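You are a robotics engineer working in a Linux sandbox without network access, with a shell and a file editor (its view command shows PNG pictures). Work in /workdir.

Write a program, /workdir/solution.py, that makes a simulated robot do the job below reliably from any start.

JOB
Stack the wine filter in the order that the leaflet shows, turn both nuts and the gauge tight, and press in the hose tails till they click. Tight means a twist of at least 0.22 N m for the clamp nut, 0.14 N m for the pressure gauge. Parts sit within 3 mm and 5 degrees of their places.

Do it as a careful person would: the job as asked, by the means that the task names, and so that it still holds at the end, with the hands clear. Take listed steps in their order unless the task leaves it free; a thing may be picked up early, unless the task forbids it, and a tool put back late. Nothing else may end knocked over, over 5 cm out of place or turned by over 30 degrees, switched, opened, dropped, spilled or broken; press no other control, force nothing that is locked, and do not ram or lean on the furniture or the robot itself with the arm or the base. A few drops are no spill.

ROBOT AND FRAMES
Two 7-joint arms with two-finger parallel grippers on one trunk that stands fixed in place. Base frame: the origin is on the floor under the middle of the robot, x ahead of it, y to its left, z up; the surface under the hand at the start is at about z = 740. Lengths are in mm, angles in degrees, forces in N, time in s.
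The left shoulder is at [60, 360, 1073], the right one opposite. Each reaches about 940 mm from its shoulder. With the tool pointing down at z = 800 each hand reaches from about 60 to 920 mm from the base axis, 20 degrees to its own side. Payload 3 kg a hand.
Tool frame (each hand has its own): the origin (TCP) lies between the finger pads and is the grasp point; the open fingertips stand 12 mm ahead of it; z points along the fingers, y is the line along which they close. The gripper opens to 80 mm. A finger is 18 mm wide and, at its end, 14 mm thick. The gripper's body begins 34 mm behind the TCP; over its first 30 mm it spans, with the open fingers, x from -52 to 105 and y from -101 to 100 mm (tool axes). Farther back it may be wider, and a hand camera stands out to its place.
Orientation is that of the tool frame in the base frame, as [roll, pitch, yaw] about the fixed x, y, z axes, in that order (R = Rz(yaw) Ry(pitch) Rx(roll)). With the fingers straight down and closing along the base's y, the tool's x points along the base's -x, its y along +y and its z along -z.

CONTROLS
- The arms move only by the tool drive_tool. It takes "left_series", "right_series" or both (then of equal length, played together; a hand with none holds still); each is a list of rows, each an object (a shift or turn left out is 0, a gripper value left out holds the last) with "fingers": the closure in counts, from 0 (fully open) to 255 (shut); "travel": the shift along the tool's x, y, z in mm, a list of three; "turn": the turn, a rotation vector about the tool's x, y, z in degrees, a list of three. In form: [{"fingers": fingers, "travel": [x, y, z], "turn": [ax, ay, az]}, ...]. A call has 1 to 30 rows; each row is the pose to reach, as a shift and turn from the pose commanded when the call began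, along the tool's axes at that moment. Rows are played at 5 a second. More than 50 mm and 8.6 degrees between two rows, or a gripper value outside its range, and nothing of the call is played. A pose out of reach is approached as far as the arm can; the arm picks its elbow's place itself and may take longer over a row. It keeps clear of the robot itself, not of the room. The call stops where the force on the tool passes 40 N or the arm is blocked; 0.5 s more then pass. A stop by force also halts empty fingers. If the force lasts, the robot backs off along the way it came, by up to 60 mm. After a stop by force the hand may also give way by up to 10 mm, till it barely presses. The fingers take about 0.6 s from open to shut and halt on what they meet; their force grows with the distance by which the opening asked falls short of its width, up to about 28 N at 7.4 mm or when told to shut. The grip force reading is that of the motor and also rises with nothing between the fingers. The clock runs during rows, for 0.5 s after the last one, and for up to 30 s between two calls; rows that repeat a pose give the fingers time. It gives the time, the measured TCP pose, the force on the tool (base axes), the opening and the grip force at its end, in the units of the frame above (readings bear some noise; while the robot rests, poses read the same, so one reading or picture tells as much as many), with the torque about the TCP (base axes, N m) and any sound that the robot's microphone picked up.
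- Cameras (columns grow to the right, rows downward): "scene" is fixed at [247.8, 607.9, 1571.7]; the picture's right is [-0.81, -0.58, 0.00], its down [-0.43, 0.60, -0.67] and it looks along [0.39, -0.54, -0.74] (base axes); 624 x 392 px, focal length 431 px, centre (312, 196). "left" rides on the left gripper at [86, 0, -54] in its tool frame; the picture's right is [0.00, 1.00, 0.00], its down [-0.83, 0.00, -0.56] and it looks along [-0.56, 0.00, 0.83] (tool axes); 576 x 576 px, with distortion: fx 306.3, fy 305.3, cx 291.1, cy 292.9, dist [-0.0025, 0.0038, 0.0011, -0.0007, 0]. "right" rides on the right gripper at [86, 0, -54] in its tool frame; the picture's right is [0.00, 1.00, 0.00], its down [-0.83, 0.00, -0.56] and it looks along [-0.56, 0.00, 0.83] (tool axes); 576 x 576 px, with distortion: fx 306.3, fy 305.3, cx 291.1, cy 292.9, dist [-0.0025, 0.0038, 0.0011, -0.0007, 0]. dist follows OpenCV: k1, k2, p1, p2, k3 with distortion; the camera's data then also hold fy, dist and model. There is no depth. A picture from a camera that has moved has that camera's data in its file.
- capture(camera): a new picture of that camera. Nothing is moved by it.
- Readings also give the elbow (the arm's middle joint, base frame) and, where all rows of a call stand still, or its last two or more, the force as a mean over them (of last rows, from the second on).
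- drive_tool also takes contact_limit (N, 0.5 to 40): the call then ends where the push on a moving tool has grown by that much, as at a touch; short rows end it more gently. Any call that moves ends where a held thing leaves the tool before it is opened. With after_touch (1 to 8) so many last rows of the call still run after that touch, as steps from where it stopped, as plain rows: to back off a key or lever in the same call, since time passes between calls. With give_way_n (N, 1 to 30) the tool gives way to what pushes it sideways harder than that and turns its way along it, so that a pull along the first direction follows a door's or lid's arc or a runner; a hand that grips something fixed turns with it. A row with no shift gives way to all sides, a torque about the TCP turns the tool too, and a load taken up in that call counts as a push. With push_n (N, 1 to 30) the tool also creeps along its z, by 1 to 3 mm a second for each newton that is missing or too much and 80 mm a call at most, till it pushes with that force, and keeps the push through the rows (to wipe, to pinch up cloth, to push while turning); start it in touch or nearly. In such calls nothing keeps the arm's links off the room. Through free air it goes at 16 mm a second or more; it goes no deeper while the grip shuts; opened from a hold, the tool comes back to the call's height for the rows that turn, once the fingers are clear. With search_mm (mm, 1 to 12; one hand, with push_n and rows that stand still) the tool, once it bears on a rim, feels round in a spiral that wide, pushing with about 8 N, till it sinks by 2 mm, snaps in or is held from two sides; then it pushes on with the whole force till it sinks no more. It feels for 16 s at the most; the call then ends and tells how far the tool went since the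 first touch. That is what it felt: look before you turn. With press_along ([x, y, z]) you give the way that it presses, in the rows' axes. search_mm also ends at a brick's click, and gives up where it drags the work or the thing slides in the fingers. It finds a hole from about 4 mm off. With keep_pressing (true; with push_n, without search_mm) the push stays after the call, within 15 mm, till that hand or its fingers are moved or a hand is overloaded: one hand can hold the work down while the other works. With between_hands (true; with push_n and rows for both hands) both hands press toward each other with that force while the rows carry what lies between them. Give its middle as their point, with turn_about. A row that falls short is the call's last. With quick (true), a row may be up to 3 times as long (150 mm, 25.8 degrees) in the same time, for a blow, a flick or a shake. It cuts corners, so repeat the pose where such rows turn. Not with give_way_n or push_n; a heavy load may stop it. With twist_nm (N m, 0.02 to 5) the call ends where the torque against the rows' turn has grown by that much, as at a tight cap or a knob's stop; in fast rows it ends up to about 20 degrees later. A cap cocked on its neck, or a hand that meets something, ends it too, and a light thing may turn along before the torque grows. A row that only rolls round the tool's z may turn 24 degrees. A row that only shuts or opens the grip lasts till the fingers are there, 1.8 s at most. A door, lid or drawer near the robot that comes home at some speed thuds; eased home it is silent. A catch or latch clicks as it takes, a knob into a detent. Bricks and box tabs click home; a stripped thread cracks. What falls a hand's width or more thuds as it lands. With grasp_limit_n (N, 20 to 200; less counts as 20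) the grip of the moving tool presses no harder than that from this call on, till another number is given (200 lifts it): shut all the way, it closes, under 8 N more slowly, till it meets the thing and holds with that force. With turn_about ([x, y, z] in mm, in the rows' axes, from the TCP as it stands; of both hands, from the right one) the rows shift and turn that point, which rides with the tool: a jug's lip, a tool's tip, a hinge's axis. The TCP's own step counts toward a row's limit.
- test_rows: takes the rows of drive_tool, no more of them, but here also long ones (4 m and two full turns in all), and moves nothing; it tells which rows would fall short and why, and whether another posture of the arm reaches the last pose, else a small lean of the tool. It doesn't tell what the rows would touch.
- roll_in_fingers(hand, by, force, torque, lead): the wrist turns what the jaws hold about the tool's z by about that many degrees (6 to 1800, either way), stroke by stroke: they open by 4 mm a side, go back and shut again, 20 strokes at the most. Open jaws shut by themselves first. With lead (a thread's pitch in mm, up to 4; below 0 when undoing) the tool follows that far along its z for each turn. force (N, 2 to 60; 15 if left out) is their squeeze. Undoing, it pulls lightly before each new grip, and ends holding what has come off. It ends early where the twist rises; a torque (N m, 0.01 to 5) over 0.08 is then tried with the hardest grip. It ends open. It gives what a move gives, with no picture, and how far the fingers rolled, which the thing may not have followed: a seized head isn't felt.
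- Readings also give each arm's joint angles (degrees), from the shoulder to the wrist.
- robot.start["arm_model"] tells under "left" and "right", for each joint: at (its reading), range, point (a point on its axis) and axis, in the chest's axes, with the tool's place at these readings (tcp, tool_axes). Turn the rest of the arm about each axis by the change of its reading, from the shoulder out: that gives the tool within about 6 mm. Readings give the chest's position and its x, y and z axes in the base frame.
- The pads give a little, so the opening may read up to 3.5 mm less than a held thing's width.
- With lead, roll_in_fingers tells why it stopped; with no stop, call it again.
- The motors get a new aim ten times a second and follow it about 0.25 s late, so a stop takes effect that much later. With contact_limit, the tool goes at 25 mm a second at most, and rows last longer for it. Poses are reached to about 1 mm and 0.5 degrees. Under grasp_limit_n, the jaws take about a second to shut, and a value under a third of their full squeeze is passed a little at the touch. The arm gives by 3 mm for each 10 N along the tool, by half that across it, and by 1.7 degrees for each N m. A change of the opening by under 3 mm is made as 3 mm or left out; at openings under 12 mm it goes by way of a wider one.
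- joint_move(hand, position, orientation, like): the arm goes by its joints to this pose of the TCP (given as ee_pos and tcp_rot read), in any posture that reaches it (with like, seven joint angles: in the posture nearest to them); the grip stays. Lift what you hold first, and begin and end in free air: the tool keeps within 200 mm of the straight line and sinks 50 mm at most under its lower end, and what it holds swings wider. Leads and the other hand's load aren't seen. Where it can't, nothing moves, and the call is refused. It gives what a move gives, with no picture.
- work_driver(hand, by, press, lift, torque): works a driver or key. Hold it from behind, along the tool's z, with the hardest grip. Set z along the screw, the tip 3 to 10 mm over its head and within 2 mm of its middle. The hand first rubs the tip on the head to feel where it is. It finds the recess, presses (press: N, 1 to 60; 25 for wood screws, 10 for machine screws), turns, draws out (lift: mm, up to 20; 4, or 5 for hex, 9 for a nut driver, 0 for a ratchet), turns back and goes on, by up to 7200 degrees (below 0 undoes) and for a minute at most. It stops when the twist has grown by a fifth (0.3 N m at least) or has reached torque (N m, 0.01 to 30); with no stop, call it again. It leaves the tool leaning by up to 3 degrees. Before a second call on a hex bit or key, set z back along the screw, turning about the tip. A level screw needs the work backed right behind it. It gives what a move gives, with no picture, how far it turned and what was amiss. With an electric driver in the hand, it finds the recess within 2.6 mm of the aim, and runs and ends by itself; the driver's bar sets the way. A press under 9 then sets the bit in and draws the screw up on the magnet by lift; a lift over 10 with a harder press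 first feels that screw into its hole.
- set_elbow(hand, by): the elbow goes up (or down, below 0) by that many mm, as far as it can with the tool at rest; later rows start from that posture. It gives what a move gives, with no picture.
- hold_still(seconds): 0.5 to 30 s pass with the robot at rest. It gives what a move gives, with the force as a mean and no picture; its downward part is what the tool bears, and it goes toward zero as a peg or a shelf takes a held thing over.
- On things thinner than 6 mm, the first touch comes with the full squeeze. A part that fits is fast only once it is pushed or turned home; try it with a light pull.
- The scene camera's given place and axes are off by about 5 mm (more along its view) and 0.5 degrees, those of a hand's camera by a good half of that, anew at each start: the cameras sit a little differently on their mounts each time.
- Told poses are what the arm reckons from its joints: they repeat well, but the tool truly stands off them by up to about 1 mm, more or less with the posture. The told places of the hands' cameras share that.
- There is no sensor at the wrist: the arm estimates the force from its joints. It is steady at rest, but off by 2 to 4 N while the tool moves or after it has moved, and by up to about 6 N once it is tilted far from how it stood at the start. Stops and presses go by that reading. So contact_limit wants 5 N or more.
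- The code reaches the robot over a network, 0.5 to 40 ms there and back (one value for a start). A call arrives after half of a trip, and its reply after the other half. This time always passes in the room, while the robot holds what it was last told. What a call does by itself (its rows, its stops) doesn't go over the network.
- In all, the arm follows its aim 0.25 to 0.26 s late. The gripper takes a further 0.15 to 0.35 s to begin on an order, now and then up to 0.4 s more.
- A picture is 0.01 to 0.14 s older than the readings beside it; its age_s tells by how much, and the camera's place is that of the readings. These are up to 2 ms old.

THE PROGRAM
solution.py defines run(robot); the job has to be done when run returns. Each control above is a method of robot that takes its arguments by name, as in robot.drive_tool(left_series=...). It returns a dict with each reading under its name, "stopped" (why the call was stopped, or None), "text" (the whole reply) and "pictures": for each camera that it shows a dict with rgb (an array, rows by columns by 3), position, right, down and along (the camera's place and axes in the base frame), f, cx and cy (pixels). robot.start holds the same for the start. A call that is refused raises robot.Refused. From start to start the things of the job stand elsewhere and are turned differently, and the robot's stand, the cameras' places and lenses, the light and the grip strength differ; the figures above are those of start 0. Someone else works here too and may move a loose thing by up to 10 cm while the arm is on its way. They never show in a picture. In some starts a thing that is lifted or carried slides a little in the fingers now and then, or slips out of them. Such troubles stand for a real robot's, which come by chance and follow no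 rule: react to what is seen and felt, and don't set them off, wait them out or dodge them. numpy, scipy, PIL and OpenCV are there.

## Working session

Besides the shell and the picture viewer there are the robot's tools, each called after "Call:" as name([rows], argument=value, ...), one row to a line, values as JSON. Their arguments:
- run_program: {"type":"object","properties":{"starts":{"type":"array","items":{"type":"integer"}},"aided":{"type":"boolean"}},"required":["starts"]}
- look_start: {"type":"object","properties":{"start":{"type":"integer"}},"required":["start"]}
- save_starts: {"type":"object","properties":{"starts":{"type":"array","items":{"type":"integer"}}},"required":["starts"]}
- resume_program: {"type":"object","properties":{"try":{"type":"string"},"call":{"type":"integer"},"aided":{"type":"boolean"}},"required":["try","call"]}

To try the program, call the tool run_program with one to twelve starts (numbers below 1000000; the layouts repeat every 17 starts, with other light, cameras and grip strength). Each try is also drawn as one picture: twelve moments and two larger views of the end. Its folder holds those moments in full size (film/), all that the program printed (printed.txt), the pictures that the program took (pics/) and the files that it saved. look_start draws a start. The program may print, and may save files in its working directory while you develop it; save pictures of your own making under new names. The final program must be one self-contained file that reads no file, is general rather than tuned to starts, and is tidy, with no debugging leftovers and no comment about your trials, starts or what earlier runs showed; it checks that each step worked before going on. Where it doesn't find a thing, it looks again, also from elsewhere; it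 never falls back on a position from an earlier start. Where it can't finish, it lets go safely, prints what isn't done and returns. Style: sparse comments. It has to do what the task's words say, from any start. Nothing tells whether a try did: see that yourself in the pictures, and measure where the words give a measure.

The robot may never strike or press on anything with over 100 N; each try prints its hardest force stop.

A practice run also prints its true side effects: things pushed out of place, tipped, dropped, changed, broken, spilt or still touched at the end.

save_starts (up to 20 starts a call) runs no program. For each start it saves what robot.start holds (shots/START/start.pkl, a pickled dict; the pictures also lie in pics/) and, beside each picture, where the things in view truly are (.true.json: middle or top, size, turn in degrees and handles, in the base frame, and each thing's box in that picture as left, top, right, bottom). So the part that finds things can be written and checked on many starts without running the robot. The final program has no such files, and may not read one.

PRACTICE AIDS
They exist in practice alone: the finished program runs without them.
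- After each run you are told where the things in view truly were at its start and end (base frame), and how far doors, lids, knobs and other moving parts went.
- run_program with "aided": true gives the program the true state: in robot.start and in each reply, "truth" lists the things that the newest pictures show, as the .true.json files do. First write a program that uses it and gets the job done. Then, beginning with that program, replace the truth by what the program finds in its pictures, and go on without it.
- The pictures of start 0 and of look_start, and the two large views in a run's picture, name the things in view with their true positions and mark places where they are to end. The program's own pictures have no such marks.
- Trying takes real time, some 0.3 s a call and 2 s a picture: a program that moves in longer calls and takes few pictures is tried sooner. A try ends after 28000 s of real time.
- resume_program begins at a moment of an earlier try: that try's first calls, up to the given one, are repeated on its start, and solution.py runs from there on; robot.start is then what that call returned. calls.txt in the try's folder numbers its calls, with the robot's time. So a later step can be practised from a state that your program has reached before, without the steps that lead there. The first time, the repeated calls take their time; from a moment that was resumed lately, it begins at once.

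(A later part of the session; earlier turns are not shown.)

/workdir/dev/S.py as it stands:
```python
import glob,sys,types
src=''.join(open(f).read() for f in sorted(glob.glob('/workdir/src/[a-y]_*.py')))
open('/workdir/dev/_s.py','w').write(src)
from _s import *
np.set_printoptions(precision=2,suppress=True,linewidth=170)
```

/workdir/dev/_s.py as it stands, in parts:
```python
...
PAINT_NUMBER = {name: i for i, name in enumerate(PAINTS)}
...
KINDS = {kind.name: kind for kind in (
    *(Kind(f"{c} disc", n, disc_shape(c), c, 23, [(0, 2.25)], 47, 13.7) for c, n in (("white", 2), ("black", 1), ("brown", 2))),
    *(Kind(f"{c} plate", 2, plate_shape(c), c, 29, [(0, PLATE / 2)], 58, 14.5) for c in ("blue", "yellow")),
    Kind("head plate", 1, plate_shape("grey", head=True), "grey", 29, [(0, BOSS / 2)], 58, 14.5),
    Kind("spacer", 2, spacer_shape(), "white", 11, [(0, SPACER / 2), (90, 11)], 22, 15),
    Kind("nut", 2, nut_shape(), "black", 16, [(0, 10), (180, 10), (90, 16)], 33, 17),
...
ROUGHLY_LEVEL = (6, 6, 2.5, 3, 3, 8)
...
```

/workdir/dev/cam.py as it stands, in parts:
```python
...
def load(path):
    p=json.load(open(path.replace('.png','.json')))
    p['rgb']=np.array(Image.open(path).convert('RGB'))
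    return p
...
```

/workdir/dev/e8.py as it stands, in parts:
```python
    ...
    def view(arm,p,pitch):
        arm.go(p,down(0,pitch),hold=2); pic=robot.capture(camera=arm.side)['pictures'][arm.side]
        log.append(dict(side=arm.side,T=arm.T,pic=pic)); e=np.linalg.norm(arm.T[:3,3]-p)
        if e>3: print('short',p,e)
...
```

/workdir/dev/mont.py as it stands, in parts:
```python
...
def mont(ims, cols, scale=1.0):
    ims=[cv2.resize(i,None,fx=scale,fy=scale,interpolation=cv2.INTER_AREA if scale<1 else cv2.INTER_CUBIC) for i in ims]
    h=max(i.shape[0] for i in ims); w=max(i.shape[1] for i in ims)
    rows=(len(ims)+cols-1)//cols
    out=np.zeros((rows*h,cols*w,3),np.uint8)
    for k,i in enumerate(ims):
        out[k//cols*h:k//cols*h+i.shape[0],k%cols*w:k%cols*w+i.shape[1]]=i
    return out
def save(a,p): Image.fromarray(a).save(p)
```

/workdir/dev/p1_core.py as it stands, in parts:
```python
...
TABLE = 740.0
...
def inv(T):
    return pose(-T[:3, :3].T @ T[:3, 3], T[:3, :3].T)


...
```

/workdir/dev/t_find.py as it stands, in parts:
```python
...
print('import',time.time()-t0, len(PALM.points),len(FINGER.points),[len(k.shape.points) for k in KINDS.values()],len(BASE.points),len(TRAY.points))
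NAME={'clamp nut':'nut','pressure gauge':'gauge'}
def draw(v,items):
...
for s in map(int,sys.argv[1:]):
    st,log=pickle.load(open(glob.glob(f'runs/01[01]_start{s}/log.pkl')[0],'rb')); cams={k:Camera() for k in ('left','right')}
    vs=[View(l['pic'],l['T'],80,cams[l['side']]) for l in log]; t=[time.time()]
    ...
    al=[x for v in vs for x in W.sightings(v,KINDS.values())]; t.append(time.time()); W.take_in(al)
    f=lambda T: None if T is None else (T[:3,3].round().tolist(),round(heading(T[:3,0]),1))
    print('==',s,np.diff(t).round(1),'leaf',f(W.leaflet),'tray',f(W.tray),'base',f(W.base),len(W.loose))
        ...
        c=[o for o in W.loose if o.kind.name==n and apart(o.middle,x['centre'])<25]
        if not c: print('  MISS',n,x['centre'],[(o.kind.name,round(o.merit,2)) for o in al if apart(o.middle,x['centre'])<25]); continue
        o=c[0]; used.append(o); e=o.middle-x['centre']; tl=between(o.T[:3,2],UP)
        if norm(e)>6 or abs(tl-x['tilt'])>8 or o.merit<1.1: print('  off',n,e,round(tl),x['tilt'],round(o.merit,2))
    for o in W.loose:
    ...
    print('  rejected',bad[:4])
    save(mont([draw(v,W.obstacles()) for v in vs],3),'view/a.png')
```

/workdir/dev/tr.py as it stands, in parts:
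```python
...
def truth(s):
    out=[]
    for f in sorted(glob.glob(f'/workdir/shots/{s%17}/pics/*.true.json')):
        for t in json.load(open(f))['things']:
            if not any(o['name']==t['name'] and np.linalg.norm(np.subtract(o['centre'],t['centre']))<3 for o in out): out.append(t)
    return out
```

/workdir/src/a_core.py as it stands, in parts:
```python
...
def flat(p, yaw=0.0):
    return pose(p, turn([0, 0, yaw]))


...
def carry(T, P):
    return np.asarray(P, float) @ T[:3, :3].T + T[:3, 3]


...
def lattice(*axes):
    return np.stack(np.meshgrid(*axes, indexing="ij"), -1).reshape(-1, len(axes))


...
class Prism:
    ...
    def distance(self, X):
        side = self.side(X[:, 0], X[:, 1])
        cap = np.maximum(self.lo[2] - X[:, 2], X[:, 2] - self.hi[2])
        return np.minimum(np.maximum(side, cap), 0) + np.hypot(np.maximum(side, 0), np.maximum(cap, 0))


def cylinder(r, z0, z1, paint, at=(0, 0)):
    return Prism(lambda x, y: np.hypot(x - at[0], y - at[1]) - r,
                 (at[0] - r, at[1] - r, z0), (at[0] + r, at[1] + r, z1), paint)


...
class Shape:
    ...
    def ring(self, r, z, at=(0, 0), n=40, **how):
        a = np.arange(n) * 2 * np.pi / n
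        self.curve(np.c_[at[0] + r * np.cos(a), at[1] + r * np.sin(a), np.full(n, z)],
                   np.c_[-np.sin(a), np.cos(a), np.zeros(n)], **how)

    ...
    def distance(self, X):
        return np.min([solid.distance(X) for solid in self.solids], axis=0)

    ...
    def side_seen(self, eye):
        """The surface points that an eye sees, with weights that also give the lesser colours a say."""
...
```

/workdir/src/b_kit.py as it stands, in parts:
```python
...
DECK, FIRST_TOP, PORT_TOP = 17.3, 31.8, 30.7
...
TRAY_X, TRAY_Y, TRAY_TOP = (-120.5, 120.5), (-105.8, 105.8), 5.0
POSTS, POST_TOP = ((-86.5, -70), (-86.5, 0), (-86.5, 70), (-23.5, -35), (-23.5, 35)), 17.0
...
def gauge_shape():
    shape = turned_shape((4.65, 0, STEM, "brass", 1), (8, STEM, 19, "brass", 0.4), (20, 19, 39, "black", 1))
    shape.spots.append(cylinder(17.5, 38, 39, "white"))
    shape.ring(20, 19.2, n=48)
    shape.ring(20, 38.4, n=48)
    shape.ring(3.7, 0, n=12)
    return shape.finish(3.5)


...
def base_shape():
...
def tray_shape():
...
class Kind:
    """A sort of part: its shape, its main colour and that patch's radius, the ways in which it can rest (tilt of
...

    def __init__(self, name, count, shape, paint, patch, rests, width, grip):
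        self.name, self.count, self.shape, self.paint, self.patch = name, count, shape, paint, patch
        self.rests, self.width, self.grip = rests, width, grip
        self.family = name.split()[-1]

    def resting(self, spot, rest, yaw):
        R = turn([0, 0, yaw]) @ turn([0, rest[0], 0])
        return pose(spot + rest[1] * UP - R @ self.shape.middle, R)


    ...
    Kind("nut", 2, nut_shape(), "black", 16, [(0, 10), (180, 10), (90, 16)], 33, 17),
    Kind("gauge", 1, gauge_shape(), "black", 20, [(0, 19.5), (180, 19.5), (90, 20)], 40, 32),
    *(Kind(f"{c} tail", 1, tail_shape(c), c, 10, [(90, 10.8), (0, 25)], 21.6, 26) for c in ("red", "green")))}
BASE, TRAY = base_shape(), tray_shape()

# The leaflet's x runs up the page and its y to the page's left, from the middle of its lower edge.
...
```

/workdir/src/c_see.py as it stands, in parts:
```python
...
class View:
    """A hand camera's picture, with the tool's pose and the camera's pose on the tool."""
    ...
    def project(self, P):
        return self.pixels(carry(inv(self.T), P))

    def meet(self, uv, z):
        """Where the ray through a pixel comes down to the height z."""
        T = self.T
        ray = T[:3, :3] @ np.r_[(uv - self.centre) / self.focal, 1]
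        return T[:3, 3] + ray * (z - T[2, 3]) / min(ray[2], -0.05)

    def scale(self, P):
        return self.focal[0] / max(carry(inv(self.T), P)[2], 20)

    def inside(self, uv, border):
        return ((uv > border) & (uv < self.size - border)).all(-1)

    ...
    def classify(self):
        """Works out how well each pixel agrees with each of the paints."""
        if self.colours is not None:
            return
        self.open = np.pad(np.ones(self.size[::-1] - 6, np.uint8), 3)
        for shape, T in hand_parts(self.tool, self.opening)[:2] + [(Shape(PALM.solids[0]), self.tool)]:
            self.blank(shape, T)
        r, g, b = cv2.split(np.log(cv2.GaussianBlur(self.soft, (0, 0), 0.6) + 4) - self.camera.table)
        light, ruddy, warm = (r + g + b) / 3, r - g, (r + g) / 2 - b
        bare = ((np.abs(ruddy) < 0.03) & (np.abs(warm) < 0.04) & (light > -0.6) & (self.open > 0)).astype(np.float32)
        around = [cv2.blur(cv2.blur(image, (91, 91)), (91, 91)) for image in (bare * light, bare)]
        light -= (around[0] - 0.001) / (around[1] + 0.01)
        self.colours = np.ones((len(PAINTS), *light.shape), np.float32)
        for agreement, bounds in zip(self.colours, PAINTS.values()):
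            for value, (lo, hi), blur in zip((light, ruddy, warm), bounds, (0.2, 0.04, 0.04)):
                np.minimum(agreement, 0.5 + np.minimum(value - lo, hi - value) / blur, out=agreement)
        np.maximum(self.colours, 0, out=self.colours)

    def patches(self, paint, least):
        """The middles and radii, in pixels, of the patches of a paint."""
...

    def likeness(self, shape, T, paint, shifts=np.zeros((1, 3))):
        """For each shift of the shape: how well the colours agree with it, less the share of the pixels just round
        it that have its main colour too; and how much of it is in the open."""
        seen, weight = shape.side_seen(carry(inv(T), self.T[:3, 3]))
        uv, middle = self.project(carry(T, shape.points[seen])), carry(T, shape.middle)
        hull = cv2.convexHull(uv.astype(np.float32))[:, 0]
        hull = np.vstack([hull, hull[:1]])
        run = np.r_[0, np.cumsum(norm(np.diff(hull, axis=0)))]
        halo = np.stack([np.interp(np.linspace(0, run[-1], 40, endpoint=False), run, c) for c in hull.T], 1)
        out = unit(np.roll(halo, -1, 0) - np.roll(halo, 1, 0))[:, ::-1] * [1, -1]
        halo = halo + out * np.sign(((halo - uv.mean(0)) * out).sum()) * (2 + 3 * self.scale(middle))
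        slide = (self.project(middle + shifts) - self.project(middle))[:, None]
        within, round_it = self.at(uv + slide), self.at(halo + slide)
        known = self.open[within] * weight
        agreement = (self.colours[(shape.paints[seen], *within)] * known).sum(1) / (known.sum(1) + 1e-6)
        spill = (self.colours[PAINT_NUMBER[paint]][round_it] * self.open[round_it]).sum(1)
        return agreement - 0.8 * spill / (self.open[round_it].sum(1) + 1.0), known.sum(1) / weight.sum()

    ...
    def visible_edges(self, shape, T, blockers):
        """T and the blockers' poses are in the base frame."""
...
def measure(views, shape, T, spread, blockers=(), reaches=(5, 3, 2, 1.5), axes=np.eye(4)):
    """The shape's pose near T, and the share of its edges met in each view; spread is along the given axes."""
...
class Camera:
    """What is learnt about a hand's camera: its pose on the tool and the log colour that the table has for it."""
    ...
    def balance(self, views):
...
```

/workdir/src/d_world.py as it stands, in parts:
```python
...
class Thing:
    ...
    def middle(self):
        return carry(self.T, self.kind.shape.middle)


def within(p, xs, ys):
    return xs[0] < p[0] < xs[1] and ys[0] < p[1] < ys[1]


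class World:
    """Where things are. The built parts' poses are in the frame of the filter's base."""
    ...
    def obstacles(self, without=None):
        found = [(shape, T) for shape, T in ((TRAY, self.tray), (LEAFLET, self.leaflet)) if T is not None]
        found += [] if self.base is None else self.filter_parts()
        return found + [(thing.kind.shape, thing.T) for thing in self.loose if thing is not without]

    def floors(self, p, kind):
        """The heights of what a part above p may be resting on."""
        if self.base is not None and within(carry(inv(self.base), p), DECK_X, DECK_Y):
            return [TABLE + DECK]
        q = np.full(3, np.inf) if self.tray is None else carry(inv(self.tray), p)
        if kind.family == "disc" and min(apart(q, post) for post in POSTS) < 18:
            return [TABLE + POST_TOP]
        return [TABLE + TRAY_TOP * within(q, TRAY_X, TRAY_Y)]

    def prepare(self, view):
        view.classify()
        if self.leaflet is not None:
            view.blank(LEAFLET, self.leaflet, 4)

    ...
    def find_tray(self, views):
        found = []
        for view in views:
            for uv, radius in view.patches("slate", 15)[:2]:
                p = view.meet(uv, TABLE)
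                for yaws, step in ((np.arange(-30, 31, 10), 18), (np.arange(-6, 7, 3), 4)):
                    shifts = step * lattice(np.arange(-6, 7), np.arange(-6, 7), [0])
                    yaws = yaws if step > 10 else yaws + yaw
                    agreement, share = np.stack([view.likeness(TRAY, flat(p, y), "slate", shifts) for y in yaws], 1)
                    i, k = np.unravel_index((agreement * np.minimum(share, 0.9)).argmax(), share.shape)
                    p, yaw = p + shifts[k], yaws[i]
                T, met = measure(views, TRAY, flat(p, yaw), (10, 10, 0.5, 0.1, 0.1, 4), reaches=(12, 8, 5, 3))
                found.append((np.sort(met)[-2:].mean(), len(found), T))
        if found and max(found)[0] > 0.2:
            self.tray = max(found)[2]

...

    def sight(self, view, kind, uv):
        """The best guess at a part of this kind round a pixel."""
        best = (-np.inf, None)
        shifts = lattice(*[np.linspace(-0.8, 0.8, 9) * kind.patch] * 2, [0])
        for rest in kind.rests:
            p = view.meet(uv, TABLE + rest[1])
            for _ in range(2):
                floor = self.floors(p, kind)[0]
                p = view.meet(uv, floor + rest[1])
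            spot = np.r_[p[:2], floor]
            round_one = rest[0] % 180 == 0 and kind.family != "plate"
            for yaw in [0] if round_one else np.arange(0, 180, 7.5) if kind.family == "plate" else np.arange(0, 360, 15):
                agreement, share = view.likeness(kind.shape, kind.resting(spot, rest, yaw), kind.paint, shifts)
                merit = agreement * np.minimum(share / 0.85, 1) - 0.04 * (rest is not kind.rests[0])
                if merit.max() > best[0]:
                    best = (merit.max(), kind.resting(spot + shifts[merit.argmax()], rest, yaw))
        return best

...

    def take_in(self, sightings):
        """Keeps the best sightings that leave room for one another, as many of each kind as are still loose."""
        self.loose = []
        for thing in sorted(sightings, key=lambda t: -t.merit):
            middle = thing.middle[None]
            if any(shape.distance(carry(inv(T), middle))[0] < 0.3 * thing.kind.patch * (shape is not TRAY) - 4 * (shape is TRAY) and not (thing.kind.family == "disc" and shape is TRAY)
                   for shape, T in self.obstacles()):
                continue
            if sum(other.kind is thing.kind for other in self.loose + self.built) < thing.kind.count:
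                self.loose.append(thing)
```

```bash
cd /workdir && cat > dev/t_true.py <<'E'
import sys,pickle,time; sys.path.insert(0,'/workdir/dev')
from S import *; from tr import truth; from mont import *
NAME={'clamp nut':'nut','pressure gauge':'gauge'}
PAL=np.array([(200,180,130),(255,255,255),(170,170,170),(120,120,150),(70,80,110),(0,0,0),(60,0,60),(0,0,255),(255,255,0),(150,80,20),(200,150,0),(255,0,0),(0,200,0)],np.uint8)
want=sys.argv[1].split(','); ims=[]
for s in map(int,sys.argv[2:]):
    st,log=pickle.load(open(glob.glob(f'runs/01[01]_start{s}/log.pkl')[0],'rb')); cams={k:Camera() for k in ('left','right')}
    vs=[View(l['pic'],l['T'],80,cams[l['side']]) for l in log]
    for c in cams.values(): c.balance([v for v in vs if v.camera is c])
    for x in truth(s):
        n=NAME.get(x['name'],x['name'].replace(' filter','').replace(' hose',''))
        if n not in want: continue
        k=KINDS[n]
        for v in vs:
            uv=v.project(x['centre'])
            if not v.inside(uv,20) or uv[1]>375: continue
            v.classify(); W=World(); rests=k.rests; out=[]
            for r in rests:
                k.rests=[r]; m,T=W.sight(v,k,uv); T,met=measure([v],k.shape,T,ROUGHLY_LEVEL); a,sh=v.likeness(k.shape,T,k.paint); out.append((round(m,2),round(a[0],2),round(met[0],2)))
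                if r is rests[0]: T0=T
            k.rests=rests; print(len(ims),s,n,np.array(out).tolist())
            h=k.shape.radius*v.scale(x['centre'])+8; sc=75/h; M=np.array([[sc,0,75-sc*uv[0]],[0,sc,75-sc*uv[1]]])
            a=cv2.warpAffine(v.rgb,M,(150,150),flags=cv2.INTER_CUBIC); b=cv2.warpAffine((v.colours[PAINT_NUMBER[k.paint]]*255).astype(np.uint8),M,(150,150))[...,None].repeat(3,2)
            for q in v.project(carry(T0,v.visible_edges(k.shape,T0,[])[:,:3]))@M[:,:2].T+M[:,2]: cv2.circle(b,(int(q[0]*16),int(q[1]*16)),10,(255,0,255),-1,cv2.LINE_AA,4)
            ims.append(np.vstack([a,b]))
save(mont(ims[:36],12),'view/a.png')
E
python dev/t_true.py spacer,gauge,nut 0 1 2
```

```text
0 0 spacer [[0.8, 0.83, 0.96], [0.9, 0.79, 0.4]]
1 0 spacer [[0.89, 0.9, 0.94], [0.84, 0.79, 0.48]]
2 0 spacer [[0.76, 0.78, 0.97], [0.8, 0.81, 0.36]]
3 0 spacer [[0.71, 0.68, 0.92], [0.81, 0.7, 0.45]]
4 0 spacer [[0.72, 0.74, 0.81], [0.83, 0.83, 0.34]]
5 0 spacer [[0.65, 0.65, 0.71], [0.79, 0.79, 0.28]]
6 0 nut [[0.88, 0.87, 0.85], [0.61, 0.61, 0.48], [0.74, 0.71, 0.45]]
7 0 nut [[0.77, 0.74, 0.88], [0.53, 0.56, 0.5], [0.56, 0.5, 0.27]]
8 0 nut [[0.85, 0.83, 0.91], [0.59, 0.58, 0.52], [0.8, 0.78, 0.47]]
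9 0 gauge [[0.23, 0.24, 0.27], [0.29, 0.27, 0.4], [0.79, 0.77, 0.76]]
10 0 gauge [[0.18, 0.18, 0.31], [0.33, 0.31, 0.31], [0.78, 0.79, 0.8]]
11 1 spacer [[0.5, 0.53, 0.75], [0.61, 0.57, 0.42]]
12 1 spacer [[0.48, 0.46, 0.86], [0.58, 0.55, 0.41]]
13 1 spacer [[0.59, 0.67, 0.74], [0.67, 0.59, 0.23]]
14 1 spacer [[0.79, 0.8, 0.78], [0.8, 0.77, 0.28]]
15 1 spacer [[0.58, 0.59, 0.78], [0.75, 0.72, 0.34]]
16 1 spacer [[0.54, 0.53, 0.8], [0.67, 0.55, 0.5]]
17 1 spacer [[0.62, 0.6, 0.77], [0.81, 0.69, 0.42]]
18 1 spacer [[0.42, 0.39, 0.67], [0.48, 0.36, 0.46]]
19 1 nut [[0.88, 0.88, 0.83], [0.61, 0.62, 0.47], [0.81, 0.78, 0.42]]
20 1 nut [[0.8, 0.81, 0.82], [0.57, 0.57, 0.42], [0.66, 0.55, 0.39]]
21 1 nut [[0.85, 0.86, 0.82], [0.61, 0.62, 0.39], [0.71, 0.63, 0.36]]
22 1 nut [[0.86, 0.87, 0.83], [0.59, 0.6, 0.48], [0.8, 0.78, 0.49]]
23 1 nut [[0.83, 0.81, 0.74], [0.58, 0.57, 0.36], [0.7, 0.69, 0.38]]
24 1 nut [[0.85, 0.84, 0.8], [0.58, 0.56, 0.52], [0.78, 0.74, 0.43]]
25 1 gauge [[0.7, 0.66, 0.75], [0.34, 0.25, 0.71], [0.34, 0.28, 0.16]]
26 1 gauge [[0.75, 0.72, 0.78], [0.33, 0.32, 0.68], [0.26, 0.27, 0.29]]
27 1 gauge [[0.76, 0.6, 0.66], [0.3, 0.29, 0.65], [0.26, 0.23, 0.31]]
28 1 gauge [[0.56, 0.54, 0.89], [0.04, 0.05, 0.7], [0.21, 0.22, 0.22]]
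29 1 gauge [[0.61, 0.54, 0.78], [0.2, 0.06, 0.71], [0.25, 0.22, 0.38]]
30 2 spacer [[0.68, 0.71, 0.71], [0.75, 0.75, 0.28]]
31 2 spacer [[0.75, 0.78, 0.78], [0.81, 0.76, 0.35]]
32 2 spacer [[0.67, 0.72, 0.86], [0.82, 0.8, 0.42]]
33 2 spacer [[0.82, 0.88, 0.84], [0.78, 0.66, 0.36]]
34 2 spacer [[0.69, 0.69, 0.69], [0.75, 0.57, 0.31]]
35 2 spacer [[0.58, 0.57, 0.73], [0.7, 0.68, 0.35]]
36 2 nut [[0.76, 0.63, 0.82], [0.57, 0.42, 0.46], [0.92, 0.78, 0.45]]
37 2 nut [[0.91, 0.88, 0.77], [0.66, 0.61, 0.37], [0.58, 0.54, 0.32]]
38 2 nut [[0.95, 0.91, 0.83], [0.66, 0.64, 0.48], [0.84, 0.81, 0.38]]
39 2 nut [[0.9, 0.86, 0.8], [0.57, 0.51, 0.43], [0.79, 0.71, 0.39]]
40 2 nut [[0.87, 0.67, 0.8], [0.56, 0.49, 0.46], [0.85, 0.77, 0.3]]
41 2 nut [[0.78, 0.78, 0.84], [0.62, 0.6, 0.47], [0.87, 0.86, 0.63]]
42 2 nut [[0.87, 0.85, 0.8], [0.59, 0.59, 0.46], [0.81, 0.8, 0.46]]
43 2 nut [[0.75, 0.75, 0.84], [0.58, 0.58, 0.48], [0.84, 0.8, 0.44]]
44 2 gauge [[0.67, 0.63, 0.82], [0.22, 0.17, 0.61], [0.28, 0.22, 0.68]]
45 2 gauge [[0.65, 0.62, 0.77], [0.33, 0.31, 0.57], [0.29, 0.21, 0.64]]
```

View /workdir/view/a.png

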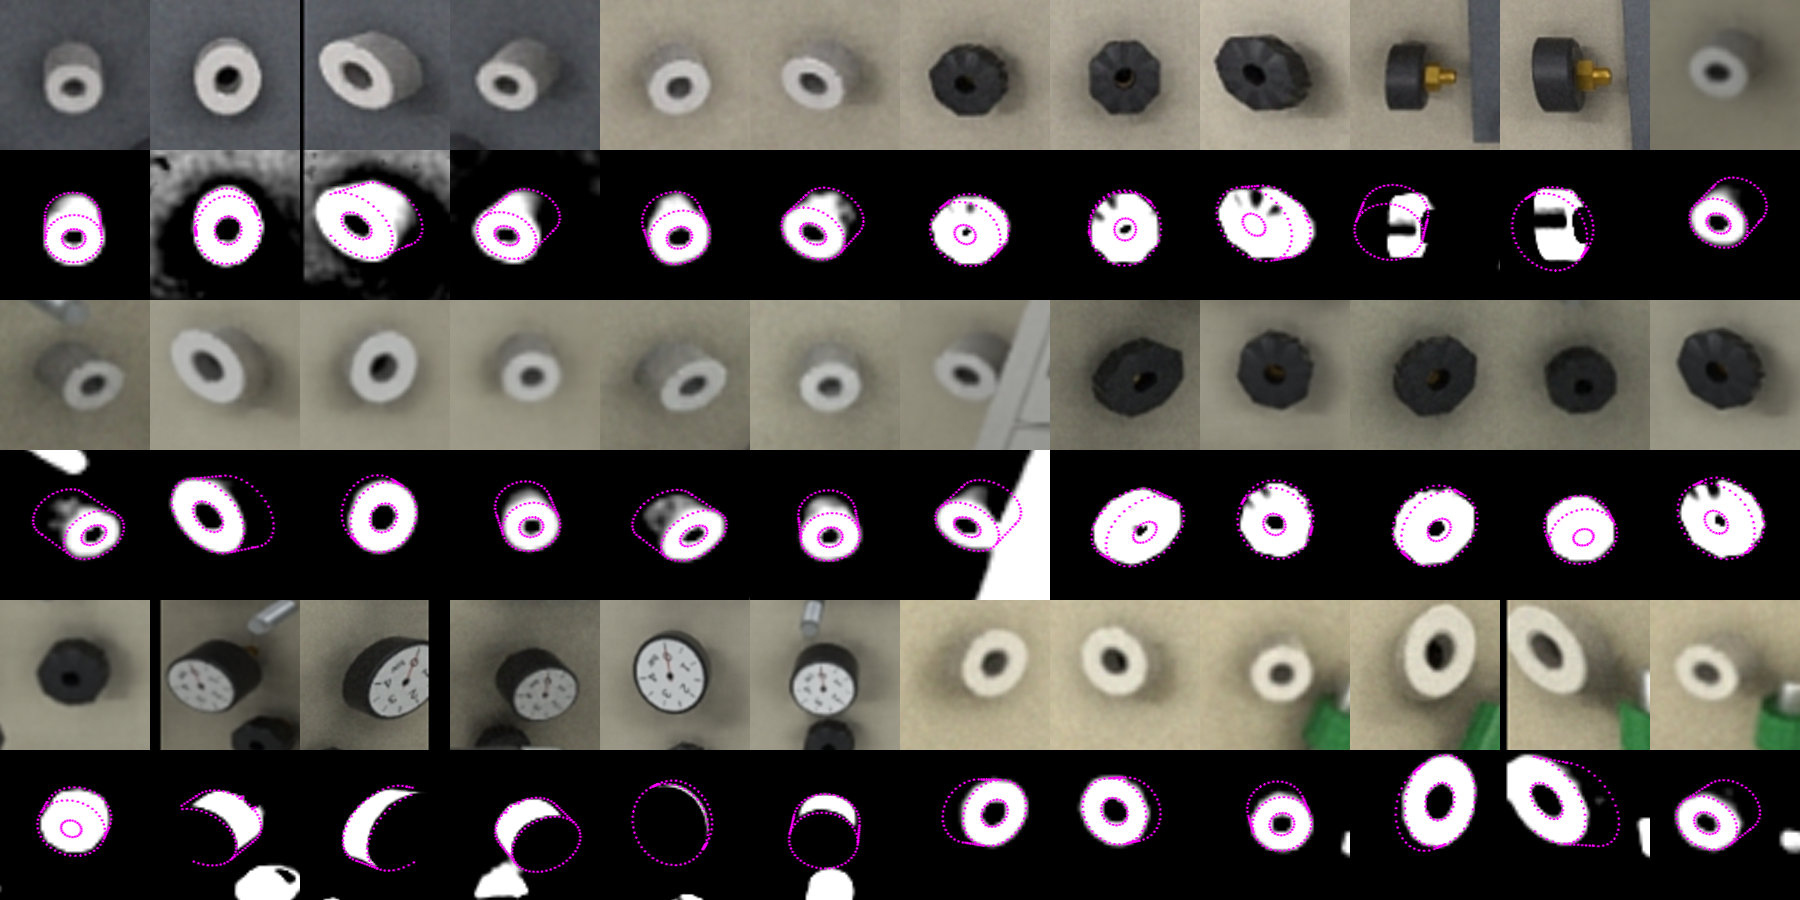

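```bash
cd /workdir && python - <<'E'
import re
p='src/d_world.py'; s=open(p).read()
a=s.index('    def sight(self'); b=s.index('    def take_in')
s=s[:a]+'''    def sight(self, view, kind, rest, uv):
        """The part of this kind that rests in this way round a pixel, if there is one."""
        p = view.meet(uv, TABLE + rest[1])
        for _ in range(2):
            floor = self.floor(p, kind)
            p = view.meet(uv, floor + rest[1])
        spot, shifts = np.r_[p[:2], floor], lattice(*[np.linspace(-0.9, 0.9, 11) * kind.patch] * 2, [0])
        yaws = np.arange(0, 180, 7.5) if kind.family == "plate" else np.arange(0, 360, 15) if rest[0] % 180 else [0]
        agreement, share = np.stack([view.likeness(kind, kind.resting(spot, rest, yaw), shifts) for yaw in yaws], 1)
        merit = agreement * np.minimum(share / 0.85, 1)
        i, k = np.unravel_index(merit.argmax(), merit.shape)
        if merit[i, k] < 0.35:
            return None
        T, met = measure([view], kind.shape, kind.resting(spot + shifts[k], rest, yaws[i]), ROUGHLY_LEVEL)
        agreement, share = view.likeness(kind, T)
        if share[0] > 0.6 and agreement[0] > 0.4 and met[0] > 0.35:
            return Thing(kind, T, (agreement[0] + 2 * met[0]) / 3 * min(1, 0.5 + 0.55 * share[0]))

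    def sightings(self, view, kinds):
        self.prepare(view)
        found = []
        for kind in kinds:
            for uv, radius in (patch for paint in kind.paints for patch in view.patches(paint, 2.5)):
                p = view.meet(uv, TABLE + 10)
                if 0.35 < radius / view.scale(p) / kind.patch < 1.7 and within(p, (150, 1000), (-800, 900)):
                    found += [self.sight(view, kind, rest, uv) for rest in kind.rests]
        return [thing for thing in found if thing]

'''+'''    def take_in(self, sightings):
        """Keeps the best sightings that leave room for one another, as many of each kind as are still loose."""
        self.loose = []
        for thing in sorted(sightings, key=lambda t: -t.merit):
            room = [shape.distance(carry(inv(T), thing.middle[None]))[0] for shape, T in self.obstacles() if shape is not TRAY]
            if min(room, default=99) > 0.3 * thing.kind.patch * (thing.kind.family != "disc") and thing.merit > 0.5 and \\
                    sum(other.kind is thing.kind for other in self.loose + self.built) < thing.kind.count:
                self.loose.append(thing)


'''
s=s.replace('''    def floors(self, p, kind):
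        """The heights of what a part above p may be resting on."""''','''    def floor(self, p, kind):
        """The height of what a part at p would be resting on."""''').replace('return [TABLE + DECK]','return TABLE + DECK').replace('return [TABLE + POST_TOP]','return TABLE + POST_TOP').replace('return [TABLE + TRAY_TOP * within(q, TRAY_X, TRAY_Y)]','return TABLE + TRAY_TOP * within(q, TRAY_X, TRAY_Y)')
s=s.replace('view.likeness(TRAY, flat(p, y), "slate", shifts)','view.likeness(TRAY_KIND, flat(p, y), shifts)')
open(p,'w').write(s)
p='src/c_see.py'; s=open(p).read()
s=s.replace('def likeness(self, shape, T, paint, shifts','def likeness(self, kind, T, shifts').replace('''        seen, weight = shape.side_seen(carry(inv(T), self.T[:3, 3]))
''','''        shape, paint = kind.shape, kind.paints[0]
        seen, weight = shape.side_seen(carry(inv(T), self.T[:3, 3]))
        weight = weight * (0.25 + np.maximum(shape.normals[seen] @ T[2, :3], 0))
''').replace("light -= (around[0] - 0.001) / (around[1] + 0.01)","light -= np.maximum((around[0] - 0.005) / (around[1] + 0.05), -0.3)")
s=s.replace("For each shift of the shape:","For each shift of a part:")
open(p,'w').write(s)
p='src/b_kit.py'; s=open(p).read()
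s=s.replace("self.name, self.count, self.shape, self.paint, self.patch = name, count, shape, paint, patch","self.name, self.count, self.shape, self.paints, self.patch = name, count, shape, paints.split(), patch").replace("shape, paint, patch, rests, width, grip):","shape, paints, patch, rests=(), width=0, grip=0):").replace('gauge_shape(), "black"','gauge_shape(), "black white"').replace("BASE, TRAY = base_shape(), tray_shape()",'BASE, TRAY = base_shape(), tray_shape()\nTRAY_KIND = Kind("tray", 1, TRAY, "slate", 100)')
s=s.replace('''    shape.ring(20, 38.4, n=48)
''','''    shape.ring(20, 38.4, n=48, weight=0.6)
    shape.ring(18.3, 39, n=48)
''').replace('cylinder(17.5, 38, 39, "white")','cylinder(18, 38, 39, "white")')
open(p,'w').write(s)
E
sed -i 's/o.merit<1.1/o.merit<0.68/; s/round(o.merit,2)/float(round(o.merit,2))/g; s/round(heading(T\[:3,0\]),1)/float(round(heading(T[:3,0]),1))/' dev/t_find.py; python dev/t_find.py 0 1 2 3 4 5 6 7 8 9 10 11
```

```text
import 0.2568800449371338 4329 646 [340, 340, 340, 1034, 1034, 946, 448, 521, 610, 624, 624] 2591 1628
== 0 [0.2 0.3 0.6 0.1 8.2] leaf ([879.0, -12.0, 744.0], -6.5) tray ([691.0, -385.0, 740.0], -0.1) base ([663.0, -51.0, 740.0], -0.2) 17
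  rejected [(0.55, 'gauge', [438.0, 761.0, 760.0]), (0.53, 'spacer', [751.0, -117.0, 752.0]), (0.53, 'nut', [749.0, -527.0, 750.0]), (0.51, 'spacer', [751.0, -250.0, 751.0])]
== 1 [ 0.2  0.3  1.2  0.1 10.3] leaf ([825.0, 180.0, 744.0], -5.5) tray ([641.0, -133.0, 738.0], 0.0) base ([610.0, 201.0, 740.0], -0.1) 17
  rejected [(0.73, 'spacer', [648.0, 290.0, 769.0]), (0.65, 'spacer', [724.0, 151.0, 751.0]), (0.56, 'spacer', [727.0, 107.0, 751.0]), (0.54, 'spacer', [726.0, 134.0, 751.0])]
== 2 [ 0.2  0.3  1.3  0.1 11. ] leaf ([885.0, 252.0, 744.0], -3.0) tray ([686.0, -185.0, 740.0], -0.0) base ([659.0, 151.0, 740.0], -0.1) 17
  rejected [(0.64, 'white disc', [907.0, -71.0, 741.0]), (0.61, 'spacer', [912.0, -71.0, 751.0]), (0.57, 'spacer', [898.0, -104.0, 751.0]), (0.56, 'spacer', [915.0, -80.0, 748.0])]
== 3 [0.1 0.3 1.1 0.1 9.1] leaf ([795.0, 180.0, 744.0], -10.5) tray ([635.0, -236.0, 743.0], -0.0) base ([609.0, 99.0, 740.0], -0.2) 17
  off head plate [-4.7  -0.18  3.93] 2 0 0.84
  off spacer [-6.21  2.1  -0.45] 0 0 0.81
  MISS spacer [331.0, -75.0, 748.0] [('spacer', 0.64)]
  off nut [-5.93 -3.33  0.54] 0 0 0.85
  off gauge [-6.99  0.72 -0.24] 2 0 0.77
  extra spacer [524.47 189.55 768.39] 0.71
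  rejected [(0.66, 'white disc', [706.0, -382.0, 741.0]), (0.64, 'spacer', [326.0, -76.0, 748.0]), (0.57, 'spacer', [705.0, -369.0, 751.0]), (0.55, 'white disc', [679.0, -344.0, 747.0])]
== 4 [0.2 0.3 1.  0.1 8.9] leaf ([879.0, 0.0, 744.0], 5.5) tray ([690.0, -284.0, 740.0], 0.0) base ([661.0, 50.0, 739.0], 0.4) 17
  rejected [(0.64, 'spacer', [803.0, 66.0, 751.0]), (0.6, 'spacer', [802.0, 58.0, 748.0]), (0.58, 'spacer', [370.0, -175.0, 748.0]), (0.56, 'spacer', [786.0, 53.0, 751.0])]
== 5 [0.2 0.3 0.9 0.1 9.3] leaf ([879.0, 168.0, 744.0], -1.0) tray ([693.0, -187.0, 737.0], -0.1) base ([664.0, 147.0, 740.0], -0.1) 17
  rejected [(0.64, 'spacer', [869.0, -122.0, 751.0]), (0.62, 'spacer', [862.0, -128.0, 751.0]), (0.62, 'spacer', [859.0, -97.0, 751.0]), (0.6, 'white disc', [881.0, -121.0, 741.0])]
== 6 [0.2 0.3 0.9 0.1 8.2] leaf ([825.0, -24.0, 744.0], 5.5) tray ([640.0, -332.0, 737.0], 0.0) base ([612.0, 2.0, 740.0], 0.1) 17
  off gauge [-0.24  2.88 -1.8 ] 2 0 0.64
  rejected [(0.66, 'spacer', [744.0, -285.0, 756.0]), (0.56, 'spacer', [733.0, -309.0, 756.0]), (0.55, 'spacer', [736.0, -296.0, 756.0]), (0.54, 'spacer', [681.0, -167.0, 750.0])]
== 7 [0.2 0.3 0.7 0.1 8.4] leaf ([795.0, -60.0, 744.0], -4.0) tray ([638.0, -385.0, 735.0], -0.3) base ([609.0, -52.0, 739.0], -0.4) 17
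  rejected [(0.57, 'spacer', [604.0, -196.0, 751.0]), (0.56, 'spacer', [671.0, 68.0, 751.0]), (0.56, 'spacer', [604.0, -189.0, 751.0]), (0.5, 'spacer', [931.0, 326.0, 751.0])]
== 8 [ 0.2  0.3  1.   0.2 10.3] leaf ([810.0, 222.0, 744.0], -3.0) tray ([636.0, -186.0, 736.0], 0.2) base ([607.0, 150.0, 741.0], 0.2) 17
  off blue plate [-9.   -0.55  3.59] 0 0 0.91
  off white disc [-5.95 -0.43 -0.64] 0 0 0.94
  off yellow plate [-8.63 -0.09  3.4 ] 0 0 0.95
  off black disc [-6.33 -3.65  0.69] 2 0 0.84
  off blue plate [-8.22 -0.89  4.51] 1 0 0.95
  off yellow plate [-8.47  1.03  2.39] 0 0 0.95
  MISS brown disc [614.0, -220.0, 759.0] [('brown disc', 0.76), ('brown disc', 0.79), ('brown disc', 0.82)]
  off head plate [-7.1  -0.86  5.06] 3 0 0.89
  off spacer [-6.64 -3.52 -0.39] 1 0 0.78
  off spacer [-6.59 -3.2  -0.1 ] 0 0 0.82
  off nut [-8.79 -0.13  0.07] 1 0 0.85
  off gauge [-7.32 -1.8  -0.58] 1 0 0.8
  off red tail [-4.17 -4.76 -0.1 ] 90 90 0.79
  extra brown disc [ 542.37 -117.15  759.76] 0.84
  rejected [(0.82, 'brown disc', [608.0, -220.0, 758.0]), (0.79, 'brown disc', [610.0, -219.0, 759.0]), (0.76, 'brown disc', [607.0, -223.0, 758.0]), (0.67, 'spacer', [647.0, 59.0, 768.0])]
== 9 [0.2 0.2 0.9 0.1 8.4] leaf ([810.0, 126.0, 744.0], 9.5) tray ([690.0, -285.0, 740.0], -0.1) base ([664.0, 51.0, 740.0], -0.4) 17
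  extra yellow plate [662.69 578.95 748.91] 0.9
  rejected [(0.6, 'white disc', [776.0, -491.0, 741.0]), (0.6, 'spacer', [770.0, -448.0, 751.0]), (0.57, 'spacer', [754.0, 30.0, 751.0]), (0.56, 'spacer', [935.0, -259.0, 750.0])]
== 10 [0.2 0.2 1.  0.1 7.4] leaf ([855.0, 30.0, 744.0], 4.0) tray ([643.0, -332.0, 736.0], 0.0) base ([609.0, 1.0, 741.0], 0.1) 16
  MISS blue plate [484.0, 271.0, 747.0] []
  off yellow plate [-2.85 -0.96  0.23] 1 0 0.53
  rejected [(0.7, 'spacer', [436.0, -140.0, 748.0]), (0.67, 'spacer', [670.0, -174.0, 751.0]), (0.61, 'spacer', [677.0, -139.0, 751.0]), (0.58, 'nut', [890.0, -634.0, 757.0])]
== 11 [0.1 0.2 1.2 0.1 8.7] leaf ([840.0, 102.0, 744.0], -4.0) tray ([639.0, -188.0, 741.0], 0.1) base ([609.0, 147.0, 740.0], -0.1) 17
  off yellow plate [-3.89  4.1   0.04] 1 0 0.57
  off gauge [-1.32 -6.02 -1.24] 1 0 0.71
  rejected [(0.59, 'white disc', [553.0, -376.0, 741.0]), (0.59, 'spacer', [674.0, 41.0, 751.0]), (0.54, 'white disc', [556.0, -333.0, 742.0]), (0.54, 'black disc', [833.0, -269.0, 742.0])]
```

```bash
cd /workdir && python dev/t_find.py 10 >/dev/null; python dev/t_true.py "blue plate,yellow plate" 10 11; python - <<'E'
from PIL import Image
E
cp view/a.png view/b.png; python dev/t_find.py 10 > /dev/null; python -c "
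from PIL import Image; i=Image.open('view/a.png'); i.resize((1300,1300)).save('view/a.png')"
```

```text
Traceback (most recent call last):
  File "/workdir/dev/t_true.py", line 19, in <module>
    k.rests=[r]; m,T=W.sight(v,k,uv); T,met=measure([v],k.shape,T,ROUGHLY_LEVEL); a,sh=v.likeness(k.shape,T,k.paint); out.append((round(m,2),round(a[0],2),round(met[0],2)))
                     ~~~~~~~^^^^^^^^
TypeError: World.sight() missing 1 required positional argument: 'uv'
```

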